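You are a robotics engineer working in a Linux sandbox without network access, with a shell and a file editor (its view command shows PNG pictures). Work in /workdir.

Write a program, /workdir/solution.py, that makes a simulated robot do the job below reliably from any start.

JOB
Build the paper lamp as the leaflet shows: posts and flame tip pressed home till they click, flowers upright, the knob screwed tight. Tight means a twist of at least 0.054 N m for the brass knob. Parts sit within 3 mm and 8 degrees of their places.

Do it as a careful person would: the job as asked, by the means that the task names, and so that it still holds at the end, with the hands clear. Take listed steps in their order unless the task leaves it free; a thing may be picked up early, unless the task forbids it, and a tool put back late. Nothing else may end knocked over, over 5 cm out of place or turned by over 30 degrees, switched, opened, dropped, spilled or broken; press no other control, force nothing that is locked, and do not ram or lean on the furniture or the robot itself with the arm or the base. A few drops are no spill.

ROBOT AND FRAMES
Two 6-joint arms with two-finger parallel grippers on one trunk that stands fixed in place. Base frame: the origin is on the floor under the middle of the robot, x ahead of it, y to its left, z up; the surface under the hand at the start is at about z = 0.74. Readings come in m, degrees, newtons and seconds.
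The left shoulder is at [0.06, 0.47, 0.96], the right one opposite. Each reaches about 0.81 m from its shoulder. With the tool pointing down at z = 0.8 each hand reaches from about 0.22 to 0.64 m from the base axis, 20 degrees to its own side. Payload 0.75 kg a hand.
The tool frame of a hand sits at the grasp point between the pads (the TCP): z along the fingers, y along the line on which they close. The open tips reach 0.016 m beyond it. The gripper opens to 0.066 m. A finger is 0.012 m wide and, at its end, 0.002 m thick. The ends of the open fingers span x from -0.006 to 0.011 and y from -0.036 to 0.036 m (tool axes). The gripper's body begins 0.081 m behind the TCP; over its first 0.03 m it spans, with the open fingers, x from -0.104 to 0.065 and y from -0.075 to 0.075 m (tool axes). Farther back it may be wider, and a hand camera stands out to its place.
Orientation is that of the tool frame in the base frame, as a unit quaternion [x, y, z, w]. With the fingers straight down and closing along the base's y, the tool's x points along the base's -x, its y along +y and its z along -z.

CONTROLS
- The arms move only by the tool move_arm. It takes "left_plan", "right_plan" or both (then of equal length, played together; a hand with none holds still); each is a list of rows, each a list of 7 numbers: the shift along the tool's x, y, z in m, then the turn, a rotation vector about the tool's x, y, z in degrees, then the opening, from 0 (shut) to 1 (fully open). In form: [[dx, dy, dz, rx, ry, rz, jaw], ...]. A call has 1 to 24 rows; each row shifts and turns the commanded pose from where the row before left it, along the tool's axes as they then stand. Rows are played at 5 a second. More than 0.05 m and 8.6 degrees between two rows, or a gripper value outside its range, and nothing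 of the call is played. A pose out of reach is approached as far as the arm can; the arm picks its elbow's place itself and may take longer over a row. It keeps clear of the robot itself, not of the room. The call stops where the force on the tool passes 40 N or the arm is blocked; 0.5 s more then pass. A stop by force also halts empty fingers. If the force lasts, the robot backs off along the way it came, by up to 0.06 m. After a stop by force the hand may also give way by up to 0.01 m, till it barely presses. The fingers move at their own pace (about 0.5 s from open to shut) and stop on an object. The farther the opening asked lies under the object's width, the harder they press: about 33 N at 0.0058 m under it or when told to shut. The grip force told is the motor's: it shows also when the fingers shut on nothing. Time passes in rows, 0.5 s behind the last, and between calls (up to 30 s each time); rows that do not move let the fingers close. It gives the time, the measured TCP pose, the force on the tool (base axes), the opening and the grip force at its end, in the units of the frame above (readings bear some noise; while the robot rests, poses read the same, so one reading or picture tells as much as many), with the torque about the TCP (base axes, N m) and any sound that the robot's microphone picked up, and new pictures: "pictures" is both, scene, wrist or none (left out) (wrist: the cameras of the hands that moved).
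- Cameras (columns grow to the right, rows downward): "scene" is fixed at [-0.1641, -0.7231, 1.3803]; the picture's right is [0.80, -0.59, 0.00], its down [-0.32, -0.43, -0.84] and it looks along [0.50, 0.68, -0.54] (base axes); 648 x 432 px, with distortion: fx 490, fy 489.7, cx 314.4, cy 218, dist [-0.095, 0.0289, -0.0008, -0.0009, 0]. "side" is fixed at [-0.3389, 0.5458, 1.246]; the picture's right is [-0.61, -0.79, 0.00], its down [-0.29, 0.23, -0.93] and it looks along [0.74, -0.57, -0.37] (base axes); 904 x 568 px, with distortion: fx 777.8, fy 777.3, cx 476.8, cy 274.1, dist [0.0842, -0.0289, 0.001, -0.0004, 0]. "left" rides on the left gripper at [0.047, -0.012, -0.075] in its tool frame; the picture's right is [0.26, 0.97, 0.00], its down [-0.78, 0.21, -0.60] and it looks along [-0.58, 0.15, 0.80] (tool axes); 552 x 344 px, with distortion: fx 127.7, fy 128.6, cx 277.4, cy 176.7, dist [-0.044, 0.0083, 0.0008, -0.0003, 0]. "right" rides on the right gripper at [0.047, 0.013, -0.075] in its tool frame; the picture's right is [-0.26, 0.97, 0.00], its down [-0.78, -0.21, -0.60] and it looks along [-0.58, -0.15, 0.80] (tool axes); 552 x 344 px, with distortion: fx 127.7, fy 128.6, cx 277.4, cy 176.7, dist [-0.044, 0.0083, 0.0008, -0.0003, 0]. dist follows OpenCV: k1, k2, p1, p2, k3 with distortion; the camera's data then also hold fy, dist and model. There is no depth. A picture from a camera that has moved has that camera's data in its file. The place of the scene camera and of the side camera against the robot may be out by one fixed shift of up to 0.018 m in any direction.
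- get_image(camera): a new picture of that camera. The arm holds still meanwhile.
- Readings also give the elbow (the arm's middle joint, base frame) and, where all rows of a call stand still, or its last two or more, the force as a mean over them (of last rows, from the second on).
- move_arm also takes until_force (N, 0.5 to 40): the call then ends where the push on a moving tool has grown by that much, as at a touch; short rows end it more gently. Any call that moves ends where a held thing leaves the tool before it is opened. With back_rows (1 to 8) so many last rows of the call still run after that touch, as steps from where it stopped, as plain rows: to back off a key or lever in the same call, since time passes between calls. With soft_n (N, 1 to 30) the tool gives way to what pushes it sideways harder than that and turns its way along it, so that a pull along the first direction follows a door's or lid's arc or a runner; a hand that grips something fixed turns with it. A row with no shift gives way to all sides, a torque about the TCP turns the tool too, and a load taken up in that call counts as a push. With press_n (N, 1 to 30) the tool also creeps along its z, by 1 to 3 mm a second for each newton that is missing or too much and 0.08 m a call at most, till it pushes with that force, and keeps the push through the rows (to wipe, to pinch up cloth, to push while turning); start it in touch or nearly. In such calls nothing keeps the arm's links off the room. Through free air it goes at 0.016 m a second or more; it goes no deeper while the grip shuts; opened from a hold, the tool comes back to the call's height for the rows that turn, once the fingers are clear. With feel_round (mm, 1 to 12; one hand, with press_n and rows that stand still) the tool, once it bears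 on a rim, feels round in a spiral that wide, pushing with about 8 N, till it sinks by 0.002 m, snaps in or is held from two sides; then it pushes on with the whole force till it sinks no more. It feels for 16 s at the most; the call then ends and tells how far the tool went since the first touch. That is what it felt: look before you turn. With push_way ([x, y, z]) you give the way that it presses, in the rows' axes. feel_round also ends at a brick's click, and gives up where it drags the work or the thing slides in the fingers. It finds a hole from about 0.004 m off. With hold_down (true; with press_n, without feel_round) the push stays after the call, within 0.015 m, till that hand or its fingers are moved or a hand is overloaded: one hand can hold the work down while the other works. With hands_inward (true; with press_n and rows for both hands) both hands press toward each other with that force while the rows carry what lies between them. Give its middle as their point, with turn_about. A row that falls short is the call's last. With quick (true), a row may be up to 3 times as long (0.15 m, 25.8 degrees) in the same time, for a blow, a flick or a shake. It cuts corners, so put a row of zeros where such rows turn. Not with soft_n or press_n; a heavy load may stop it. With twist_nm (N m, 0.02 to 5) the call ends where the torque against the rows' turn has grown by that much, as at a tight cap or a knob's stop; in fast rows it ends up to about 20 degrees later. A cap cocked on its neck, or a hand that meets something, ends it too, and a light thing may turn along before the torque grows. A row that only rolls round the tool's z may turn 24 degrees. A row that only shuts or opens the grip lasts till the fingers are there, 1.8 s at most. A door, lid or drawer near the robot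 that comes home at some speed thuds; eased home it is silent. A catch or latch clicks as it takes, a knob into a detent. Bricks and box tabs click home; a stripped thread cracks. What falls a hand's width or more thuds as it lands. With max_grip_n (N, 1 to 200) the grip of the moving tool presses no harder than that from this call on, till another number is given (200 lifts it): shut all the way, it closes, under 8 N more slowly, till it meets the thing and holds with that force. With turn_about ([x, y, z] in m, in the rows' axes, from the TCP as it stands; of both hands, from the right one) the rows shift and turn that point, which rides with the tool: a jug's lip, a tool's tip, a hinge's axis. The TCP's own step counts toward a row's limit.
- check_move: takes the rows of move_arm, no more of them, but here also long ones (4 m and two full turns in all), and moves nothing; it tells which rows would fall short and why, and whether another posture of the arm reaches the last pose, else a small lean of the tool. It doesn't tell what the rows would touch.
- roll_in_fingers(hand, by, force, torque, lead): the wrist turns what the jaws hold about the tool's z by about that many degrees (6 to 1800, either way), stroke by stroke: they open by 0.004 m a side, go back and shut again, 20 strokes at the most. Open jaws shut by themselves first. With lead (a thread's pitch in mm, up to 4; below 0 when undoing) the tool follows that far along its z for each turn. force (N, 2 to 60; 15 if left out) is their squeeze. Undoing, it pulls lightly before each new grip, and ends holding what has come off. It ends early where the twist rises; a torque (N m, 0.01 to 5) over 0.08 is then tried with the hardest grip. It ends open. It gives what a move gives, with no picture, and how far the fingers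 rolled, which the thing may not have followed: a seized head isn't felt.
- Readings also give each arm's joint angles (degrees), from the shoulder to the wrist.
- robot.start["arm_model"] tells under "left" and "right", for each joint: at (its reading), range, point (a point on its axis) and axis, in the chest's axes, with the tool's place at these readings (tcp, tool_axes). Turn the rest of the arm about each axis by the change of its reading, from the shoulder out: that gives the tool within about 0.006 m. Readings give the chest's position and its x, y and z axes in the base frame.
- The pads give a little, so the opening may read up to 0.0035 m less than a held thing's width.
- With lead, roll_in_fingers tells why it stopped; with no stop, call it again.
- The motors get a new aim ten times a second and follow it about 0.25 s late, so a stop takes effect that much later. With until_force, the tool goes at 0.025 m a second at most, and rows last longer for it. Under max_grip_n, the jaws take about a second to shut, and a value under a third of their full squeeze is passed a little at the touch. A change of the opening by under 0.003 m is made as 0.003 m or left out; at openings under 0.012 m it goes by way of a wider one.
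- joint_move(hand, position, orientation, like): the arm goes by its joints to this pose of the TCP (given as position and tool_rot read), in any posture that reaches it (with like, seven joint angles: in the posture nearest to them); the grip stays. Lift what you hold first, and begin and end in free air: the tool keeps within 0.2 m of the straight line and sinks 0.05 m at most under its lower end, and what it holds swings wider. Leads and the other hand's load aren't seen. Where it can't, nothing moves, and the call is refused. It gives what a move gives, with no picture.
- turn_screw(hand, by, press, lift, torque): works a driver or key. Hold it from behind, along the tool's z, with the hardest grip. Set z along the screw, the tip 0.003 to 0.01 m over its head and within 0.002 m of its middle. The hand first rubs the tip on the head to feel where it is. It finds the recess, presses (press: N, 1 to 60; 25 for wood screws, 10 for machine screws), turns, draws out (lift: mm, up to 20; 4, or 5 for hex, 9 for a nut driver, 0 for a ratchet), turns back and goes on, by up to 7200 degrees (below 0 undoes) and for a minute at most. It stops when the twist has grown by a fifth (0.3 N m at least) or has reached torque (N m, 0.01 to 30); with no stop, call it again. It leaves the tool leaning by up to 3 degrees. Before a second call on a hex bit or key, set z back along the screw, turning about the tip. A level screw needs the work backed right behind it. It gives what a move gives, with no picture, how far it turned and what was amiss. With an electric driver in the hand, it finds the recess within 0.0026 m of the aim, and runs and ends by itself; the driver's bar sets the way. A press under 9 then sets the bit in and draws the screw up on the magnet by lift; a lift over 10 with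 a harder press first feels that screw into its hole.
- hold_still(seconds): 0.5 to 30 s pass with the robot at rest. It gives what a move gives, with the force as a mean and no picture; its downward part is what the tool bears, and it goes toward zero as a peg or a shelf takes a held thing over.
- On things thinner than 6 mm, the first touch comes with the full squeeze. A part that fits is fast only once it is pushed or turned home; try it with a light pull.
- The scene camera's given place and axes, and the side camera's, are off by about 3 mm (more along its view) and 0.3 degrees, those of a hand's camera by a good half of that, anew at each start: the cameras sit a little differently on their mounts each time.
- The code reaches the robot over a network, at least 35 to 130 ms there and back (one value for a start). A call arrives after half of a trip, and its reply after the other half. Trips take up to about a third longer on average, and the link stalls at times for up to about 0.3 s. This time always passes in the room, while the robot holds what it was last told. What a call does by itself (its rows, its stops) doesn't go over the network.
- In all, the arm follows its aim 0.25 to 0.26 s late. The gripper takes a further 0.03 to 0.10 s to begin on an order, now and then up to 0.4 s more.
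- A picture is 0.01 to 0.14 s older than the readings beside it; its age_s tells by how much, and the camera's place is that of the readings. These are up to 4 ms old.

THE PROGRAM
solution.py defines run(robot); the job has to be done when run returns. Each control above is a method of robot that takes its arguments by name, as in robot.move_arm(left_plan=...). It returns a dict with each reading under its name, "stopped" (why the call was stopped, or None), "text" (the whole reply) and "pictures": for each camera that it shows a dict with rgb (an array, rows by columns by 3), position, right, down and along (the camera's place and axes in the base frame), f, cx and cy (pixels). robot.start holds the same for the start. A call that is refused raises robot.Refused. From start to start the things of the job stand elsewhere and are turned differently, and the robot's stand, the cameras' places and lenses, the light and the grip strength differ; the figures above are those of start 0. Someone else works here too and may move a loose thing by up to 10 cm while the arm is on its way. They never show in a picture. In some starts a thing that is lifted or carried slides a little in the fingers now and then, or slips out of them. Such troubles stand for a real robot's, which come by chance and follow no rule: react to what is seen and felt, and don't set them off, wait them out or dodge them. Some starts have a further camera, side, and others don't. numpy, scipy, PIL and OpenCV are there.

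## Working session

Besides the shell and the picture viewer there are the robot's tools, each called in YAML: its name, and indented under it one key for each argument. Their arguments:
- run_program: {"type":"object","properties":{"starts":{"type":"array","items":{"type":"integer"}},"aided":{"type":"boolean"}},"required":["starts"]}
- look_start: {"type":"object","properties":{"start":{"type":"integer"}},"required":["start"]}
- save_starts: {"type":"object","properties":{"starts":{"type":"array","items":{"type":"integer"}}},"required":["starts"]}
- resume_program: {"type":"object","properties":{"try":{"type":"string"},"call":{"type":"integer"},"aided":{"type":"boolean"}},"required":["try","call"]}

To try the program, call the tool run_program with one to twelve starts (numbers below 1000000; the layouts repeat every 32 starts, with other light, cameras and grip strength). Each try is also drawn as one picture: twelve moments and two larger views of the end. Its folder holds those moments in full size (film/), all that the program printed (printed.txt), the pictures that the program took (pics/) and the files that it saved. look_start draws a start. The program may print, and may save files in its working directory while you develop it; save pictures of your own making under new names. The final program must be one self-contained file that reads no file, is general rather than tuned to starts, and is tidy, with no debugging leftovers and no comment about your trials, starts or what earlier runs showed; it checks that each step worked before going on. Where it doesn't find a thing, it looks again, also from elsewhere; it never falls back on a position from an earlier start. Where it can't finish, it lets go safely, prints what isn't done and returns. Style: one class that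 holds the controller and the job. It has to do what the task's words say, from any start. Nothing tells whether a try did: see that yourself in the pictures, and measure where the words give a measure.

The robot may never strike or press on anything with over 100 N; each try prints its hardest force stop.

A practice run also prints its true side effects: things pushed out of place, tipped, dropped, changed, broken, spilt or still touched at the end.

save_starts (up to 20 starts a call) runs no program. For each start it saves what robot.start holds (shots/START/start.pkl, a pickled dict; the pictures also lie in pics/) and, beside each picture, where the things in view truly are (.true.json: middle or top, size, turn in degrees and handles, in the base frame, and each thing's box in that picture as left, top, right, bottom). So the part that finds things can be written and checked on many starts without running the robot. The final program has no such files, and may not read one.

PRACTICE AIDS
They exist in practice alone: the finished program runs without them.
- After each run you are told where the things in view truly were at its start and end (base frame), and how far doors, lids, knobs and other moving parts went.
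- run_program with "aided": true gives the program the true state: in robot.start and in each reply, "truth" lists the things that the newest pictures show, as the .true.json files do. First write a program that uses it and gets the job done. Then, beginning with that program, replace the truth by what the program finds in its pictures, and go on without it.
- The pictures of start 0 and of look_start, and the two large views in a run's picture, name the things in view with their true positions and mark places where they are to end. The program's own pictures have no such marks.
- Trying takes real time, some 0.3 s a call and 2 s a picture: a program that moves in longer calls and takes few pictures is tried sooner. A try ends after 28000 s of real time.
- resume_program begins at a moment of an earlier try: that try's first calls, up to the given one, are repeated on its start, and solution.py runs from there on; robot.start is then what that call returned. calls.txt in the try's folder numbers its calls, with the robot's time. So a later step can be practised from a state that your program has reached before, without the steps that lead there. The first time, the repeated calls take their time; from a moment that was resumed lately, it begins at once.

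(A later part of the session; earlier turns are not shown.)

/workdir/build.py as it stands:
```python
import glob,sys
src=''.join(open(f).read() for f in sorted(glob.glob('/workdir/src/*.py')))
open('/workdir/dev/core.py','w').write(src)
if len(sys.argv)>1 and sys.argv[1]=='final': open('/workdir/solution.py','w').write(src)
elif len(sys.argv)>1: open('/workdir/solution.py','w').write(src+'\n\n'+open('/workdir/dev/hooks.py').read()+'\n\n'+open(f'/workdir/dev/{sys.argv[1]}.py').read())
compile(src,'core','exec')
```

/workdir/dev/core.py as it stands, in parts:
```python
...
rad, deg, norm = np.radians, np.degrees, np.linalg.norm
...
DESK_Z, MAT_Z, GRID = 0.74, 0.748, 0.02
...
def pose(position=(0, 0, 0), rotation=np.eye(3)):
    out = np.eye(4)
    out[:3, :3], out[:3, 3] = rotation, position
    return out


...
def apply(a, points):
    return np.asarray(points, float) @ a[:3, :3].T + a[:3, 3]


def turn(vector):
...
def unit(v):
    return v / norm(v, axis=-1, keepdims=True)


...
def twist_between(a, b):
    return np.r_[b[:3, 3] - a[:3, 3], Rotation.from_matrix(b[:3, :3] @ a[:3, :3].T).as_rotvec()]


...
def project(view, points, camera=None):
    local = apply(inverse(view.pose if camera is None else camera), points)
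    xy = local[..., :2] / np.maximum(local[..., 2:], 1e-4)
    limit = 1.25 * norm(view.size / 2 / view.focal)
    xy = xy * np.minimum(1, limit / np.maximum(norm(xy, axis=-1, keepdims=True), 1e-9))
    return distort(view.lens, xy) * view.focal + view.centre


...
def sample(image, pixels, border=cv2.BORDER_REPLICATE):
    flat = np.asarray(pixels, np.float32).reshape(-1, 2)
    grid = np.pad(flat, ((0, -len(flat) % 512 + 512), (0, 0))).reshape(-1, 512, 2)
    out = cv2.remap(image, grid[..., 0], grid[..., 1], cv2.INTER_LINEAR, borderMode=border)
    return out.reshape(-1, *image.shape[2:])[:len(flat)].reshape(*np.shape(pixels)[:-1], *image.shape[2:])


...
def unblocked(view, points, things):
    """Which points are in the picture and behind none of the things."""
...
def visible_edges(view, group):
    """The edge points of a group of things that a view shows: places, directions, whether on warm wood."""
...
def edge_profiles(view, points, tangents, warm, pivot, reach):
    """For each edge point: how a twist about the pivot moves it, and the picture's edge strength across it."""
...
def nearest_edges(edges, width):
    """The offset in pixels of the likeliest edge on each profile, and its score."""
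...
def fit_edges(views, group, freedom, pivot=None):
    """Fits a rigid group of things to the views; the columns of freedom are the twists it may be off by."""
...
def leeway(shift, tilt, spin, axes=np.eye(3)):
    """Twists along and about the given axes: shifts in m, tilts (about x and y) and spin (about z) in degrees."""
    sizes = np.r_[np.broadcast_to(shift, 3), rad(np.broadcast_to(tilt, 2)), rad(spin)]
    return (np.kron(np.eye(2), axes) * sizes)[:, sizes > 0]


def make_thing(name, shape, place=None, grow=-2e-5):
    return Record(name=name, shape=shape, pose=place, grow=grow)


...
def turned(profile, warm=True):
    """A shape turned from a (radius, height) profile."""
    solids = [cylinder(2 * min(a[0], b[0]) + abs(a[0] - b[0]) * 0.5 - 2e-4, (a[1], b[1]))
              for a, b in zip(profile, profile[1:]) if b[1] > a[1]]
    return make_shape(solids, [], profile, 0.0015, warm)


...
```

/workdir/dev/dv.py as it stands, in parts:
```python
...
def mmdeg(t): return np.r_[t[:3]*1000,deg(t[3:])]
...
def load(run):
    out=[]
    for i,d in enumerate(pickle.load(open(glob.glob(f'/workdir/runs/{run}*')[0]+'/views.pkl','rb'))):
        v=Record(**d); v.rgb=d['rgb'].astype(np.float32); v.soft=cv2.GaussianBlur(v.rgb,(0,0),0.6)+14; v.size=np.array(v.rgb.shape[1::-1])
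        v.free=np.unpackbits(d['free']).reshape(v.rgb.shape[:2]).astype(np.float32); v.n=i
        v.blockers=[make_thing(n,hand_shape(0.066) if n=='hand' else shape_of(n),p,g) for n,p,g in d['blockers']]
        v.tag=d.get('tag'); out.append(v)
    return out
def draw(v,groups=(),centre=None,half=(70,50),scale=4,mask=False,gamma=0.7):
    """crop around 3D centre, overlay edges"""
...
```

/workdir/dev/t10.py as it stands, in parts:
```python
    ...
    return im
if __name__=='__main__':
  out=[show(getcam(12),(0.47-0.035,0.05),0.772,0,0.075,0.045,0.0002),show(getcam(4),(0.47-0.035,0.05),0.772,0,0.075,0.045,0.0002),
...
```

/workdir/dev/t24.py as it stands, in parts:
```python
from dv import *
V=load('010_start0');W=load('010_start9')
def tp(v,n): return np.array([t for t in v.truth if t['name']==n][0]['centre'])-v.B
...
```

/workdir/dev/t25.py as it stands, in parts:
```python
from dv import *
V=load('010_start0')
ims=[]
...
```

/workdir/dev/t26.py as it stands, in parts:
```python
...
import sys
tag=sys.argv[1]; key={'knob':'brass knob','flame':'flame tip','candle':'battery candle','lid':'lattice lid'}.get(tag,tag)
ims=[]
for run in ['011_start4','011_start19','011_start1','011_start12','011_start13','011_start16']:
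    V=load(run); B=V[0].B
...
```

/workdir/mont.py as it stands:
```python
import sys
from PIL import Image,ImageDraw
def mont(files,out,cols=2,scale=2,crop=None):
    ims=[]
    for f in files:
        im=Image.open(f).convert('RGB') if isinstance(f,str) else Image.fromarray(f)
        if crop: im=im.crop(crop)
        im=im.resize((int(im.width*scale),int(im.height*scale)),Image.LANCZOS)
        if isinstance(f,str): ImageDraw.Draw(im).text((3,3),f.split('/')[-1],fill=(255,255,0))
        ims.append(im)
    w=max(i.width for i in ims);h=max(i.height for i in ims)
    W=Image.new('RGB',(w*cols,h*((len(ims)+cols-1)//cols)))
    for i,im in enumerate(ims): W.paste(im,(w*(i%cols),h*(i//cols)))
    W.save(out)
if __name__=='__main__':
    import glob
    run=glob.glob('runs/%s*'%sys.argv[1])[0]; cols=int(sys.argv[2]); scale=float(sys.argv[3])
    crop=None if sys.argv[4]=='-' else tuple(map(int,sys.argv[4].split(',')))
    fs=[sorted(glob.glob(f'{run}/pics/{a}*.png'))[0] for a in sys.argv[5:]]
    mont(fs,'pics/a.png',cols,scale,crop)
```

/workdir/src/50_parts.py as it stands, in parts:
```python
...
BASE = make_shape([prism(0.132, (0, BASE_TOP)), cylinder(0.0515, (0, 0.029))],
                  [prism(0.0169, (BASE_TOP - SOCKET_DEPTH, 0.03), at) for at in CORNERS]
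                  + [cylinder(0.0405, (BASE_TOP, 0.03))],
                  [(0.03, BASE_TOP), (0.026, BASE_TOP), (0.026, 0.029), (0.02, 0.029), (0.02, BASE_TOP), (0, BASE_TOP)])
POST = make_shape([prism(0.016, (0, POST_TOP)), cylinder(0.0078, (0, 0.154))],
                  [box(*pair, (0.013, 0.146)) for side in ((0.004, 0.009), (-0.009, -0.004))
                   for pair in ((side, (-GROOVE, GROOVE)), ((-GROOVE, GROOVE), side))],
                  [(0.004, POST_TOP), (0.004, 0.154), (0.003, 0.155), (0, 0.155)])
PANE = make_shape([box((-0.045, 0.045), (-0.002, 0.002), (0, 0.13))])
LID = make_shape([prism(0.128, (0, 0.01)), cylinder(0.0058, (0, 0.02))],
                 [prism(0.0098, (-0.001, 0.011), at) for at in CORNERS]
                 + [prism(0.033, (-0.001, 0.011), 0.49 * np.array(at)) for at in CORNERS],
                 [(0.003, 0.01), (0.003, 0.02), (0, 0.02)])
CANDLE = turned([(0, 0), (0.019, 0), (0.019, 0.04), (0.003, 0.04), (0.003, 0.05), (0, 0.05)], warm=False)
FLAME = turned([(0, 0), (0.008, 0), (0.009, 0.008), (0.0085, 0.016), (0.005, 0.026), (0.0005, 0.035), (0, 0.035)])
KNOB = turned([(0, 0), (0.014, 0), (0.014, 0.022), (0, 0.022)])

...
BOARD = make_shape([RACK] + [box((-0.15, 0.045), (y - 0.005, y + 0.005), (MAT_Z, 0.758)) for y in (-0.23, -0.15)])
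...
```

View /workdir/pics/b.png

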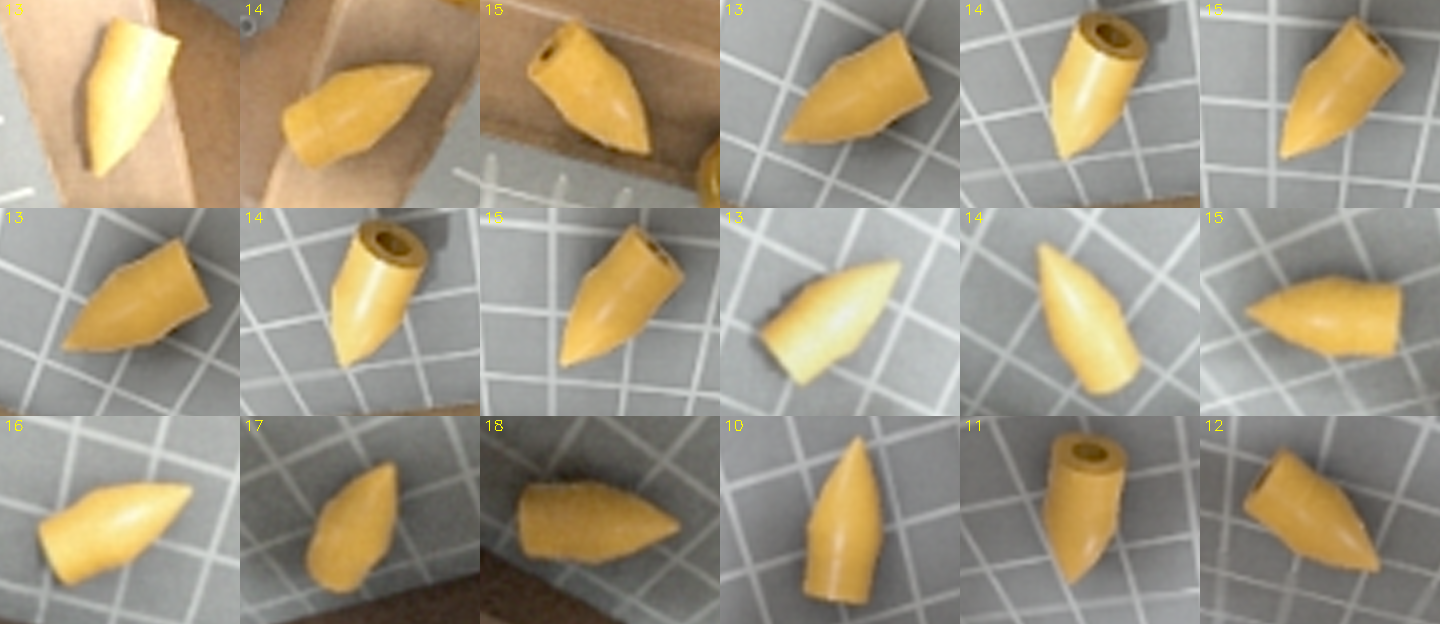

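View /workdir/pics/a.png

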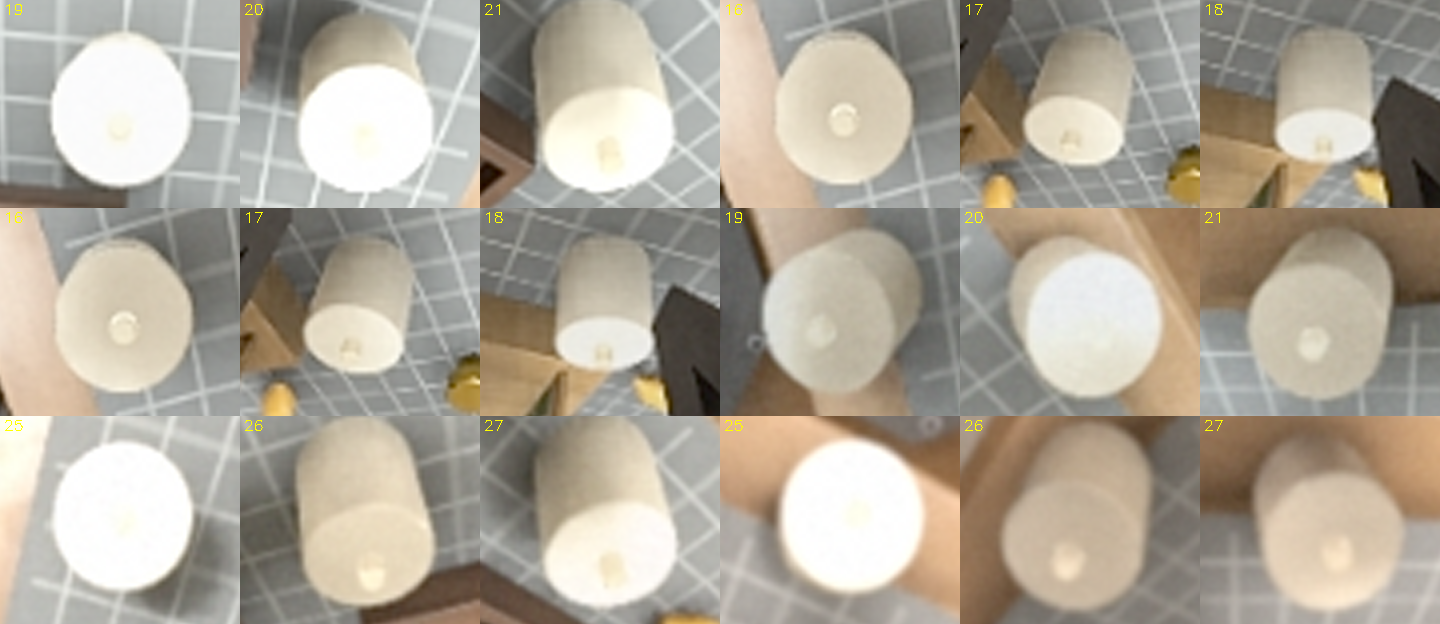

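```bash
cd /workdir/dev && cat > t27.py <<'E'
from dv import *
import sys
from scipy.optimize import minimize
RUNS=['011_start4','011_start19','011_start1','011_start12','011_start13','011_start16']
def merit(views,th):
    tot=0;w=0
    for v in views:
        P,T,W=visible_edges(v,[th])
        if len(P)<3: continue
        e=edge_profiles(v,P,T,W,th.pose[:3,3],2)
        off,sc=nearest_edges(e,1.0)
        tot+=(e.weight*sc*np.exp(-0.5*(off/0.45)**2)).sum(); w+=e.weight.sum()
    return tot/w
def axis_pose(c,a,h):
    a=unit(np.array(a,float)); x=unit(np.cross([0.3,1,0.1],a)); return pose(c-a*h/2,np.c_[x,np.cross(a,x),a])
def data(key,shape,h):
    out=[]
    for run in RUNS:
        V=load(run); B=V[0].B; vs=[v for v in V if v.tag==key]
        for v in vs: v.blockers=[b for b in v.blockers if b.name!='candle']
        t=[t for t in vs[0].truth if t['name']==key][0]; c=np.array(t['centre'])-B; ti=rad(t['tilt'])
        best=None
        for az in (np.arange(0,360,20) if t['tilt'] else [0]):
            th=make_thing('x',shape,axis_pose(c,[np.sin(ti)*np.cos(rad(az)),np.sin(ti)*np.sin(rad(az)),np.cos(ti)],h))
            f=fit_edges(vs,[th],leeway(0.001,8 if t['tilt'] else 0.3,0,th.pose[:3,:3]),c)
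            if best is None or f.quality>best.quality: best=f
        print(run,round(best.quality,2),(apply(best.pose,[0,0,h/2])-c)*1e3,deg(np.arccos(best.pose[2,2])),t['tilt'])
        out.append((vs,best.pose))
    return out
def optimise(D,mk,p,steps=(0.6,0.3,0.15)):
    p=np.array(p,float)
    f=lambda p:np.mean([merit(vs,make_thing('x',mk(p*1e-3),P)) for vs,P in D])
    cur=f(p)
    for s in steps:
        for i in range(len(p)):
            for d in (s,-s):
                while True:
                    q=p.copy(); q[i]+=d; m=f(q)
                    if m>cur: p,cur=q,m
                    else: break
        sh=mk(p*1e-3); D=[(vs,fit_edges(vs,[make_thing('x',sh,P)],leeway(0.0005,1,0,P[:3,:3])).pose) for vs,P in D]; cur=f(p)
        print(p,round(cur,3),flush=True)
    return D,p
if __name__=='__main__':
  w=sys.argv[1]
  if w=='flame':
    mk=lambda p:turned([(0,0),(p[0],0),(p[0],p[1]),(p[2],p[3]),(p[4],p[5]),(p[6],p[7]),(0,p[7])]); p=[8,10,9,16,6,26,0.5,35]; key='flame tip';h=0.035
  if w=='knob':
    mk=lambda p:turned([(0,0),(p[0],0),(p[0],p[1]),(p[2],p[1]),(p[2],p[3]),(0,p[3])]); p=[8,10,14,21.5]; key='brass knob';h=0.022
  if w=='candle':
    mk=lambda p:turned([(0,0),(p[0],0),(p[0],p[1]),(p[2],p[1]),(p[2],p[3]),(0,p[3])],False); p=[19,40,3.7,50]; key='battery candle';h=0.05
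  D=data(key,mk(np.array(p)*1e-3),h); D,p=optimise(D,mk,p)
  mont([draw(v,[[make_thing('x',mk(p*1e-3),P)]],apply(P,[0,0,h/2]),(30,26),4) for vs,P in D for v in vs],f'/workdir/pics/{w}.png',6,1)
E
(python3 t27.py flame > /tmp/f.txt &) ; python3 t27.py knob; python3 t27.py candle; sleep 20; cat /tmp/f.txt
```

```text
011_start4 0.66 [ 0.69  0.80 -1.45] 66.32956027202741 65
011_start19 0.74 [ 0.12  0.24 -0.97] 0.026038753512154424 0
011_start1 0.74 [ 0.12  0.24 -0.97] 0.026038753512154424 0
011_start12 0.67 [ 0.21 -0.03 -0.88] 0.062015232920013014 0
011_start13 0.61 [ 0.03  0.29 -1.16] 0.05376450762863586 0
011_start16 0.72 [ 0.34  0.18 -1.04] 0.06249120180786343 0
[  8.60  10.00  14.00  21.50] 0.45
[  8.30  10.30  13.70  21.50] 0.487
[  8.45  10.45  13.70  21.50] 0.489
011_start4 0.85 [ 0.24  0.46  1.03] 0.17950524154999634 0
011_start19 0.51 [ 0.07  0.19 -0.37] 0.08284697814023771 0
011_start1 0.51 [ 0.07  0.19 -0.37] 0.08284697814023771 0
011_start12 0.83 [ 0.19  0.25  0.53] 19.55429439284178 20
011_start13 0.83 [ 0.41  0.33  0.73] 0.12465451522651148 0
011_start16 0.84 [-0.62  0.47  1.88] 17.262666716848553 19
[ 19.00  40.00   3.10  48.20] 0.454
[ 19.00  40.00   3.10  47.90] 0.455
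[ 19.00  40.00   3.10  48.05] 0.456
011_start4 0.96 [ 0.05  0.34 -0.38] 85.94091630024296 86
011_start19 0.98 [ 0.71  0.82  0.16] 85.48308804955605 86
011_start1 0.98 [ 0.71  0.82  0.16] 85.48308804955605 86
011_start12 0.99 [ 0.62  0.38  0.00] 87.49681480436442 86
011_start13 0.99 [-0.12  0.06  0.28] 85.80422411320161 86
011_start16 0.91 [ 0.66  0.13  0.21] 85.92973952859802 85
[  8.00  10.00   8.40  16.00   6.00  25.40   0.50  35.00] 0.676
[  8.00   9.40   8.70  15.10   6.00  25.10   0.50  35.00] 0.701
[  8.00   9.10   8.85  15.10   6.00  24.95   0.50  35.00] 0.706
```

```bash
cd /workdir/dev && sed -i "s#glob.glob(f'/workdir/runs/{run}\*')\[0\]#(glob.glob(f'/workdir/runs/{run}')+glob.glob(f'/workdir/runs/{run}*'))[0]#" dv.py && grep -n glob dv.py | head -3 && python3 -c "
from PIL import Image
a=[Image.open(f'/workdir/pics/{n}.png') for n in ('knob','candle','flame')]
W=Image.new('RGB',(1440,208*5))
W.paste(a[0].crop((0,0,1440,416)),(0,0)); W.paste(a[1].crop((0,0,1440,416)),(0,416)); W.paste(a[2].crop((0,0,1440,208)),(0,832)); W.save('/workdir/pics/a.png')"
```

```text
1:import pickle,numpy as np,sys,glob,json,time
13:    for i,d in enumerate(pickle.load(open((glob.glob(f'/workdir/runs/{run}')+glob.glob(f'/workdir/runs/{run}*'))[0]+'/views.pkl','rb'))):
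```

View /workdir/pics/a.png

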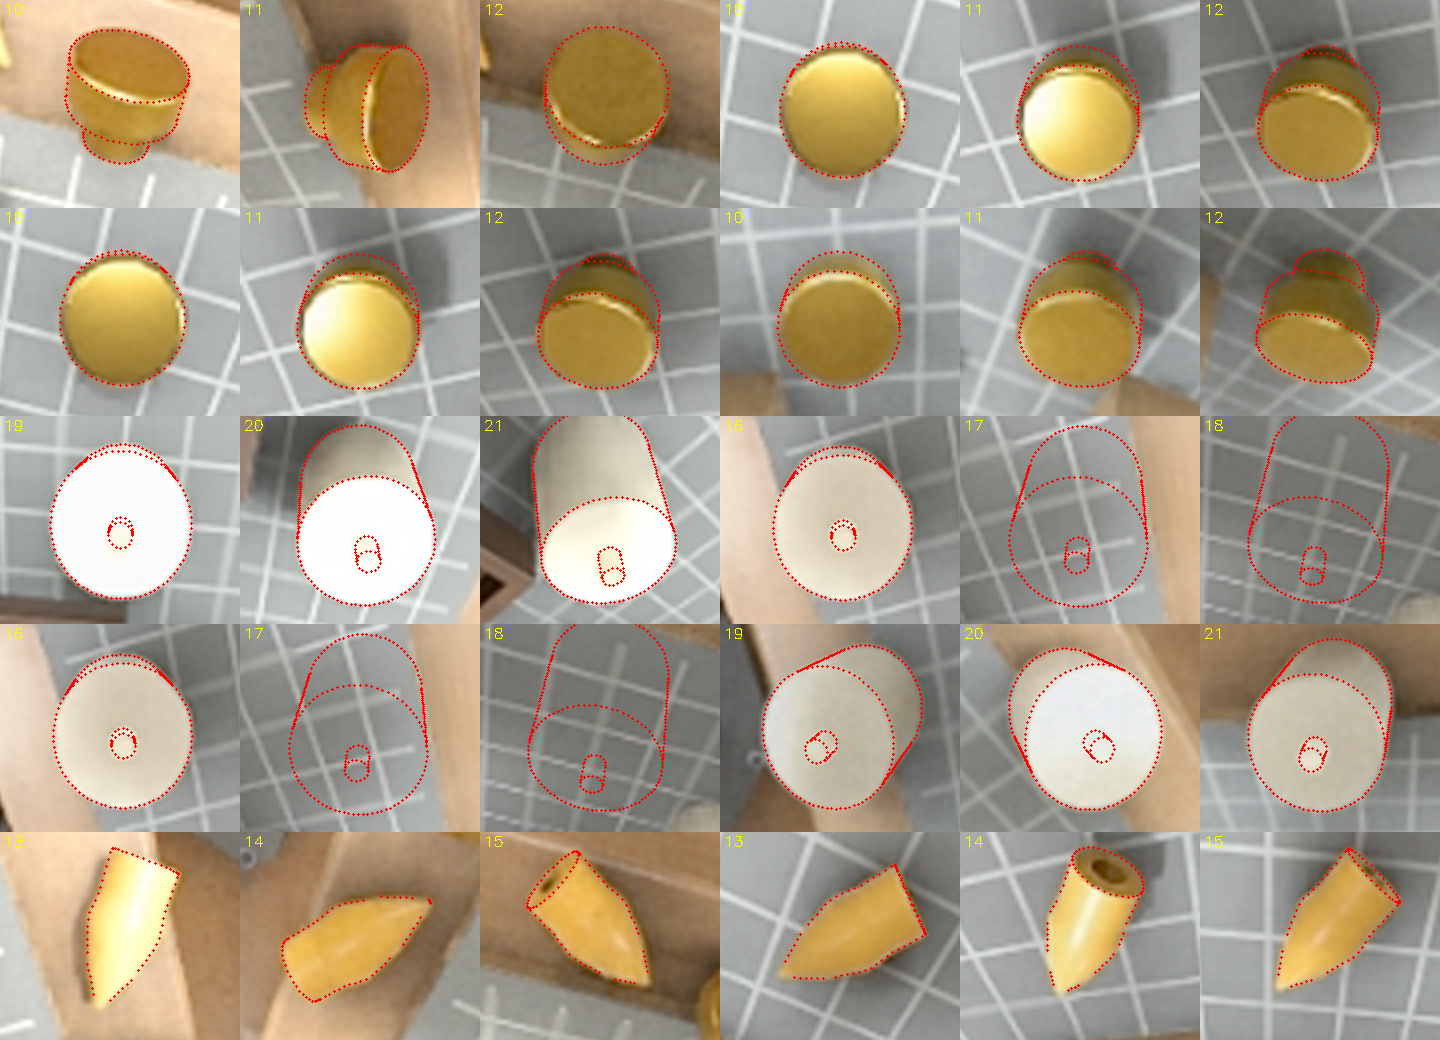

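```bash
cd /workdir && python3 - <<'E'
import re
s=open('src/50_parts.py').read()
s=s.replace("CANDLE = turned([(0, 0), (0.019, 0), (0.019, 0.04), (0.003, 0.04), (0.003, 0.05), (0, 0.05)], warm=False)","CANDLE = turned([(0, 0), (0.019, 0), (0.019, 0.04), (0.0035, 0.04), (0.0035, 0.0492), (0, 0.0492)], warm=False)")
s=s.replace("FLAME = turned([(0, 0), (0.008, 0), (0.009, 0.008), (0.0085, 0.016), (0.005, 0.026), (0.0005, 0.035), (0, 0.035)])","FLAME = turned([(0, 0), (0.008, 0), (0.008, 0.0095), (0.0089, 0.015), (0.006, 0.025), (0.0005, 0.035), (0, 0.035)])")
s=s.replace("KNOB = turned([(0, 0), (0.014, 0), (0.014, 0.022), (0, 0.022)])","KNOB = turned([(0, 0), (0.0083, 0), (0.0083, 0.01), (0.0138, 0.01), (0.0138, 0.021), (0, 0.021)])")
open('src/50_parts.py','w').write(s)
E
python3 build.py && cd dev && cat > t28.py <<'E'
from dv import *
ims=[]
V=load('011_start12'); B=V[0].B
T=V[0].truth
lid=[t for v in V for t in v.truth if t['name']=='lattice lid'][0]
L=make_thing('lid',LID,pose(np.array(lid['centre'])-B-Z*0.01,turn(Z*rad(lid['yaw']))))
vs=[v for v in V if v.tag=='lattice lid']; f=fit_edges(vs,[L],leeway(0.002,0.5,1)); print(f.quality,mmdeg(twist_between(L.pose,f.pose))); L.pose=f.pose
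ims+=[draw(v,[[L]],L.pose[:3,3],(90,75),2.6) for v in vs]
Bs=make_thing('base',BASE,pose([0,0,MAT_Z])); vs=[v for v in V if v.tag=='ring']; f=fit_edges(vs,[Bs],leeway(0.002,0.5,1)); print(f.quality,mmdeg(twist_between(Bs.pose,f.pose))); Bs.pose=f.pose
ims+=[draw(v,[[Bs]],[0,0,.777],(47,39),5) for v in vs]
mont(ims,'/workdir/pics/a.png',3,1)
ims=[]
P=[make_thing('pane%d'%k,PANE,pose([0.015,0.135+0.048*k,0.75])) for k in range(4)]
Bd=make_thing('board',BOARD,np.eye(4))
vs=[v for v in V if v.tag=='pane']
for p in P:
    f=fit_edges(vs,[p],leeway(0.002,1,1)); print(f.quality,mmdeg(twist_between(p.pose,f.pose)))
ims+=[draw(v,[P,[Bd]],[0.015,0.2,0.83],(120,90),2) for v in vs]
Q=[make_thing('post%d'%k,POST,pose([-0.125+0.048*k,-0.1115,0.766],turn(X*np.pi/2))) for k in range(4)]
vs=[v for v in V if v.tag in('foot','dowel')]
for p in Q:
    f=fit_edges(vs,[p],leeway(0.002,1,1)); print(f.quality,mmdeg(twist_between(p.pose,f.pose)))
ims+=[draw(v,[Q,[Bd]],[-0.06,-0.19,0.76],(120,90),2) for v in vs[1:4]]
mont(ims,'/workdir/pics/b.png',3,1)
E
python3 t28.py
```

```text
0.7516795141259363 [ 0.41  0.24  0.53 -0.09  0.01  0.06]
0.5941789710239073 [ 0.19  0.43 -1.12 -0.20  0.03 -0.01]
0.8714648500318208 [ 0.45 -0.18 -0.43 -0.21  0.01 -0.06]
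0.8068533559134361 [ 0.13  0.85 -1.00  0.28  0.38 -0.18]
0.7766489887428836 [ 0.40  0.26 -0.90 -0.26  0.17  0.00]
0.8213555812842533 [ 0.88  0.85 -1.51 -0.34  0.01 -0.03]
0.6334084389709822 [ 0.42 -0.58  0.99  0.27  0.02  0.03]
0.6986752404731831 [ 0.10 -0.90  0.78  0.38 -0.41  0.07]
0.5976720566968627 [ 0.74 -1.07 -0.79 -0.25 -0.49 -0.11]
0.6374309544005785 [ 0.38 -1.09 -0.23 -0.10  0.35  0.08]
```

View /workdir/pics/a.png

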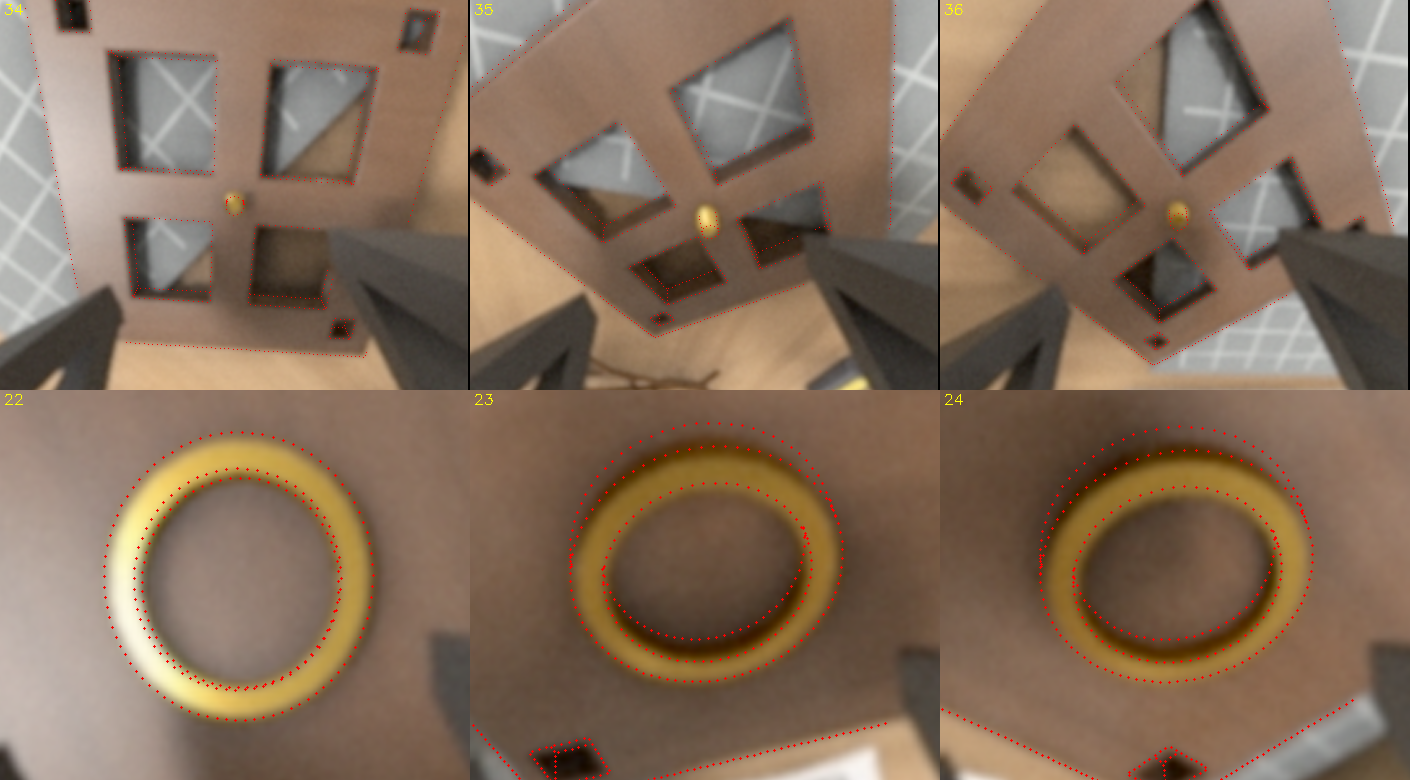

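View /workdir/pics/b.png

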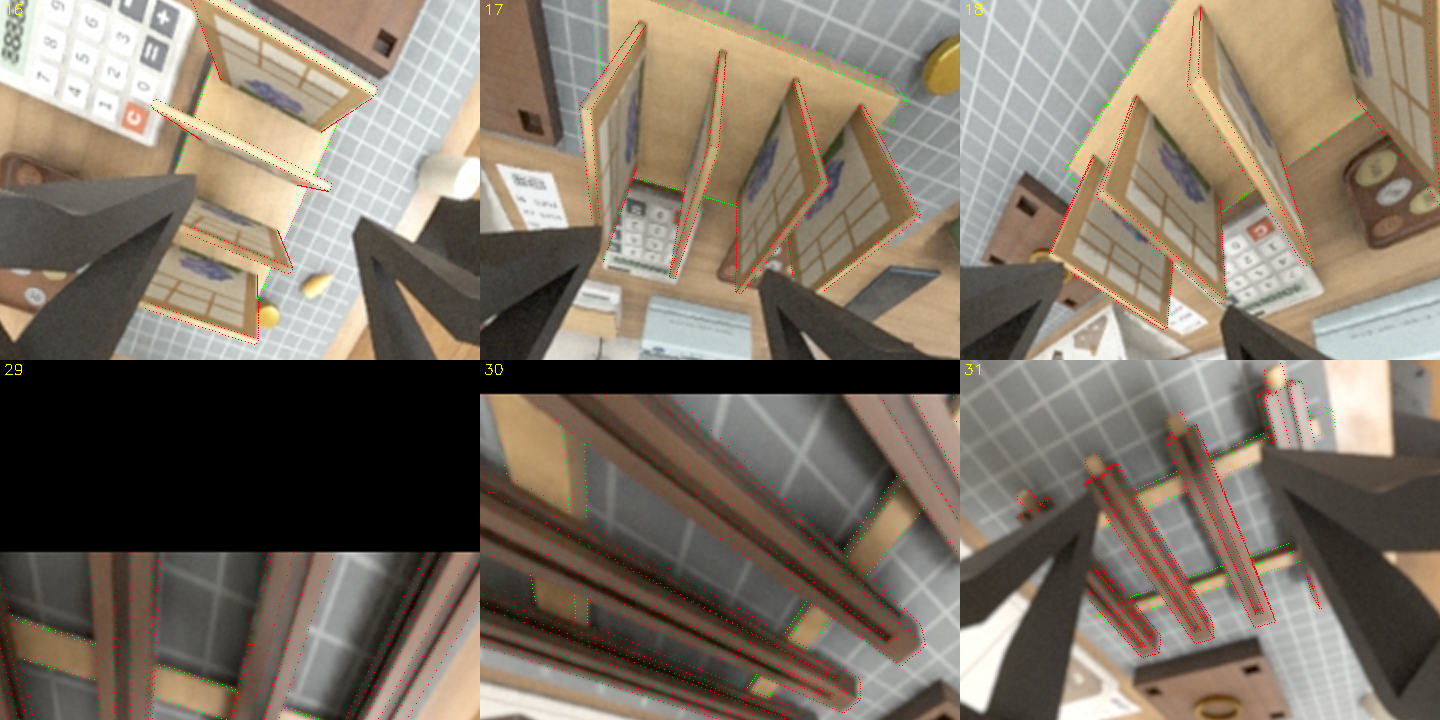

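```bash
cd /workdir/dev && cat > t29.py <<'E'
from dv import *
import collections
RUNS=['011_start4','011_start19','011_start1','011_start12','011_start13','011_start16','010_start0','010_start9']
S=collections.defaultdict(list); rng=np.random.default_rng(0)
for run in RUNS:
    V=load(run); B=V[0].B
    for v in V:
        bl=[b for b in v.blockers if b.name!='candle']
        pts={}
        for t in v.truth:
            c=np.array(t['centre'])-B
            r={'flame tip':0.003,'brass knob':0.006,'battery candle':0.012}.get(t['name'])
            if r: pts[t['name']]=c+unit(rng.normal(size=(20,3)))*r+Z*r*0.3
            if t['name']=='lattice lid': pts['lid']=apply(pose(c,turn(Z*rad(t['yaw']))),[(x,y,0.0) for x in(-.055,0,.055) for y in(-.025,.025)])
        pts['desk']=np.c_[rng.uniform(-.185,-.165,20),rng.uniform(-.4,.4,20),np.full(20,.7401)]
        pts['desk2']=np.c_[rng.uniform(-.15,.05,10),rng.uniform(-.55,-.53,10),np.full(10,.7401)]
        pts['floor']=np.c_[rng.uniform(-.26,-.22,10),rng.uniform(-.4,.4,10),np.full(10,.7401)]
        pts['mat']=np.c_[rng.uniform(-.15,-.08,20),rng.uniform(-.1,.4,20),np.full(20,.748)]
        pts['rack']=np.c_[rng.uniform(-.03,.06,20),rng.choice([.16,.21,.255,.295],20),np.full(20,.7765)]
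        pts['rackside']=np.c_[np.full(20,-.0405),rng.uniform(.12,.3,20),np.full(20,.762)]
        pts['base']=np.c_[rng.uniform(-.03,.03,10),rng.choice([-.05,.05],10),np.full(10,.7705)]
        for n,p in pts.items():
            ok=unblocked(v,p,bl)&(norm(p-v.pose[:3,3],axis=1)<0.33)
            if ok.any():
                c=sample(v.soft,project(v,p[ok])); l=np.log(c/v.grey); S[n].append(np.c_[l[:,1],l[:,0]-l[:,1],l[:,1]-l[:,2],c.max(1)-14])
    print(run,[v.grey.round() for v in V[2:9:5]])
im=np.zeros((600,1400,3),np.uint8)
cols=[(255,128,0),(255,255,0),(255,255,255),(160,60,60),(255,0,255),(255,128,255),(60,60,255),(128,128,128),(0,255,0),(0,160,0),(255,0,0)]
for (n,col),k in zip(zip(['flame tip','brass knob','battery candle','lid','desk','desk2','floor','mat','rack','rackside','base'],cols),range(99)):
    a=np.vstack(S[n]); print('%-15s'%n,len(a),*[np.percentile(a[:,i],[3,15,50,85,97]) for i in range(3)],(a[:,3]>248).mean().round(2))
    for r in a[rng.permutation(len(a))[:700]]:
        cv2.circle(im,(int(100+r[2]*350),int(500-r[1]*800)),1,col,-1); cv2.circle(im,(int(800+r[2]*350),int(200-r[0]*230)),1,col,-1)
    cv2.putText(im,n,(5,15+14*k),0,0.45,col)
mont([im],'/workdir/pics/a.png',1,1)
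E
python3 t29.py
```

```text
011_start4 [array([ 164.00,  170.00,  167.00], dtype=float32), array([ 206.00,  206.00,  197.00], dtype=float32)]
011_start19 [array([ 167.00,  167.00,  161.00], dtype=float32), array([ 170.00,  174.00,  172.00], dtype=float32)]
011_start1 [array([ 135.00,  139.00,  135.00], dtype=float32), array([ 183.00,  184.00,  177.00], dtype=float32)]
011_start12 [array([ 155.00,  157.00,  153.00], dtype=float32), array([ 175.00,  182.00,  180.00], dtype=float32)]
011_start13 [array([ 152.00,  152.00,  146.00], dtype=float32), array([ 151.00,  154.00,  151.00], dtype=float32)]
011_start16 [array([ 156.00,  150.00,  143.00], dtype=float32), array([ 172.00,  174.00,  175.00], dtype=float32)]
010_start0 [array([ 159.00,  163.00,  162.00], dtype=float32), array([ 182.00,  189.00,  186.00], dtype=float32)]
010_start9 [array([ 133.00,  141.00,  140.00], dtype=float32), array([ 174.00,  172.00,  168.00], dtype=float32)]
flame tip       1840 [-0.17  0.01  0.30  0.44  0.55] [ 0.02  0.06  0.21  0.33  0.36] [ 0.22  0.37  0.62  0.85  0.90] 0.36
brass knob      1666 [-0.65 -0.43 -0.06  0.37  0.54] [ 0.01  0.10  0.26  0.33  0.37] [ 0.02  0.51  0.92  1.02  1.13] 0.12
battery candle  2057 [-0.06  0.13  0.40  0.58  0.76] [-0.02  0.01  0.05  0.09  0.10] [-0.04 -0.02  0.08  0.14  0.17] 0.32
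lid             306 [-0.93 -0.73 -0.52 -0.32 -0.01] [ 0.13  0.20  0.27  0.30  0.34] [ 0.05  0.12  0.19  0.23  0.27] 0.0
desk            1376 [-0.20  0.07  0.22  0.39  0.55] [ 0.04  0.13  0.21  0.25  0.28] [ 0.05  0.13  0.23  0.30  0.34] 0.11
desk2           207 [-0.59 -0.45 -0.13 -0.00  0.07] [ 0.22  0.25  0.27  0.29  0.30] [ 0.27  0.31  0.33  0.34  0.35] 0.0
floor           396 [-1.54 -0.68 -0.25 -0.01  0.26] [ 0.02  0.10  0.32  0.36  0.38] [-0.01  0.09  0.36  0.45  0.50] 0.0
mat             1923 [-0.36 -0.06  0.10  0.24  0.41] [-0.03 -0.01 -0.00  0.01  0.09] [-0.02 -0.01 -0.00  0.01  0.15] 0.01
rack            831 [-0.67 -0.37 -0.00  0.17  0.30] [ 0.18  0.22  0.24  0.27  0.29] [ 0.24  0.32  0.38  0.41  0.43] 0.02
rackside        1537 [-0.58 -0.36 -0.10  0.03  0.17] [ 0.12  0.16  0.23  0.26  0.28] [ 0.13  0.20  0.34  0.40  0.42] 0.0
base            1143 [-0.90 -0.73 -0.47 -0.25 -0.11] [ 0.21  0.26  0.30  0.33  0.35] [ 0.14  0.19  0.23  0.27  0.29] 0.0
```

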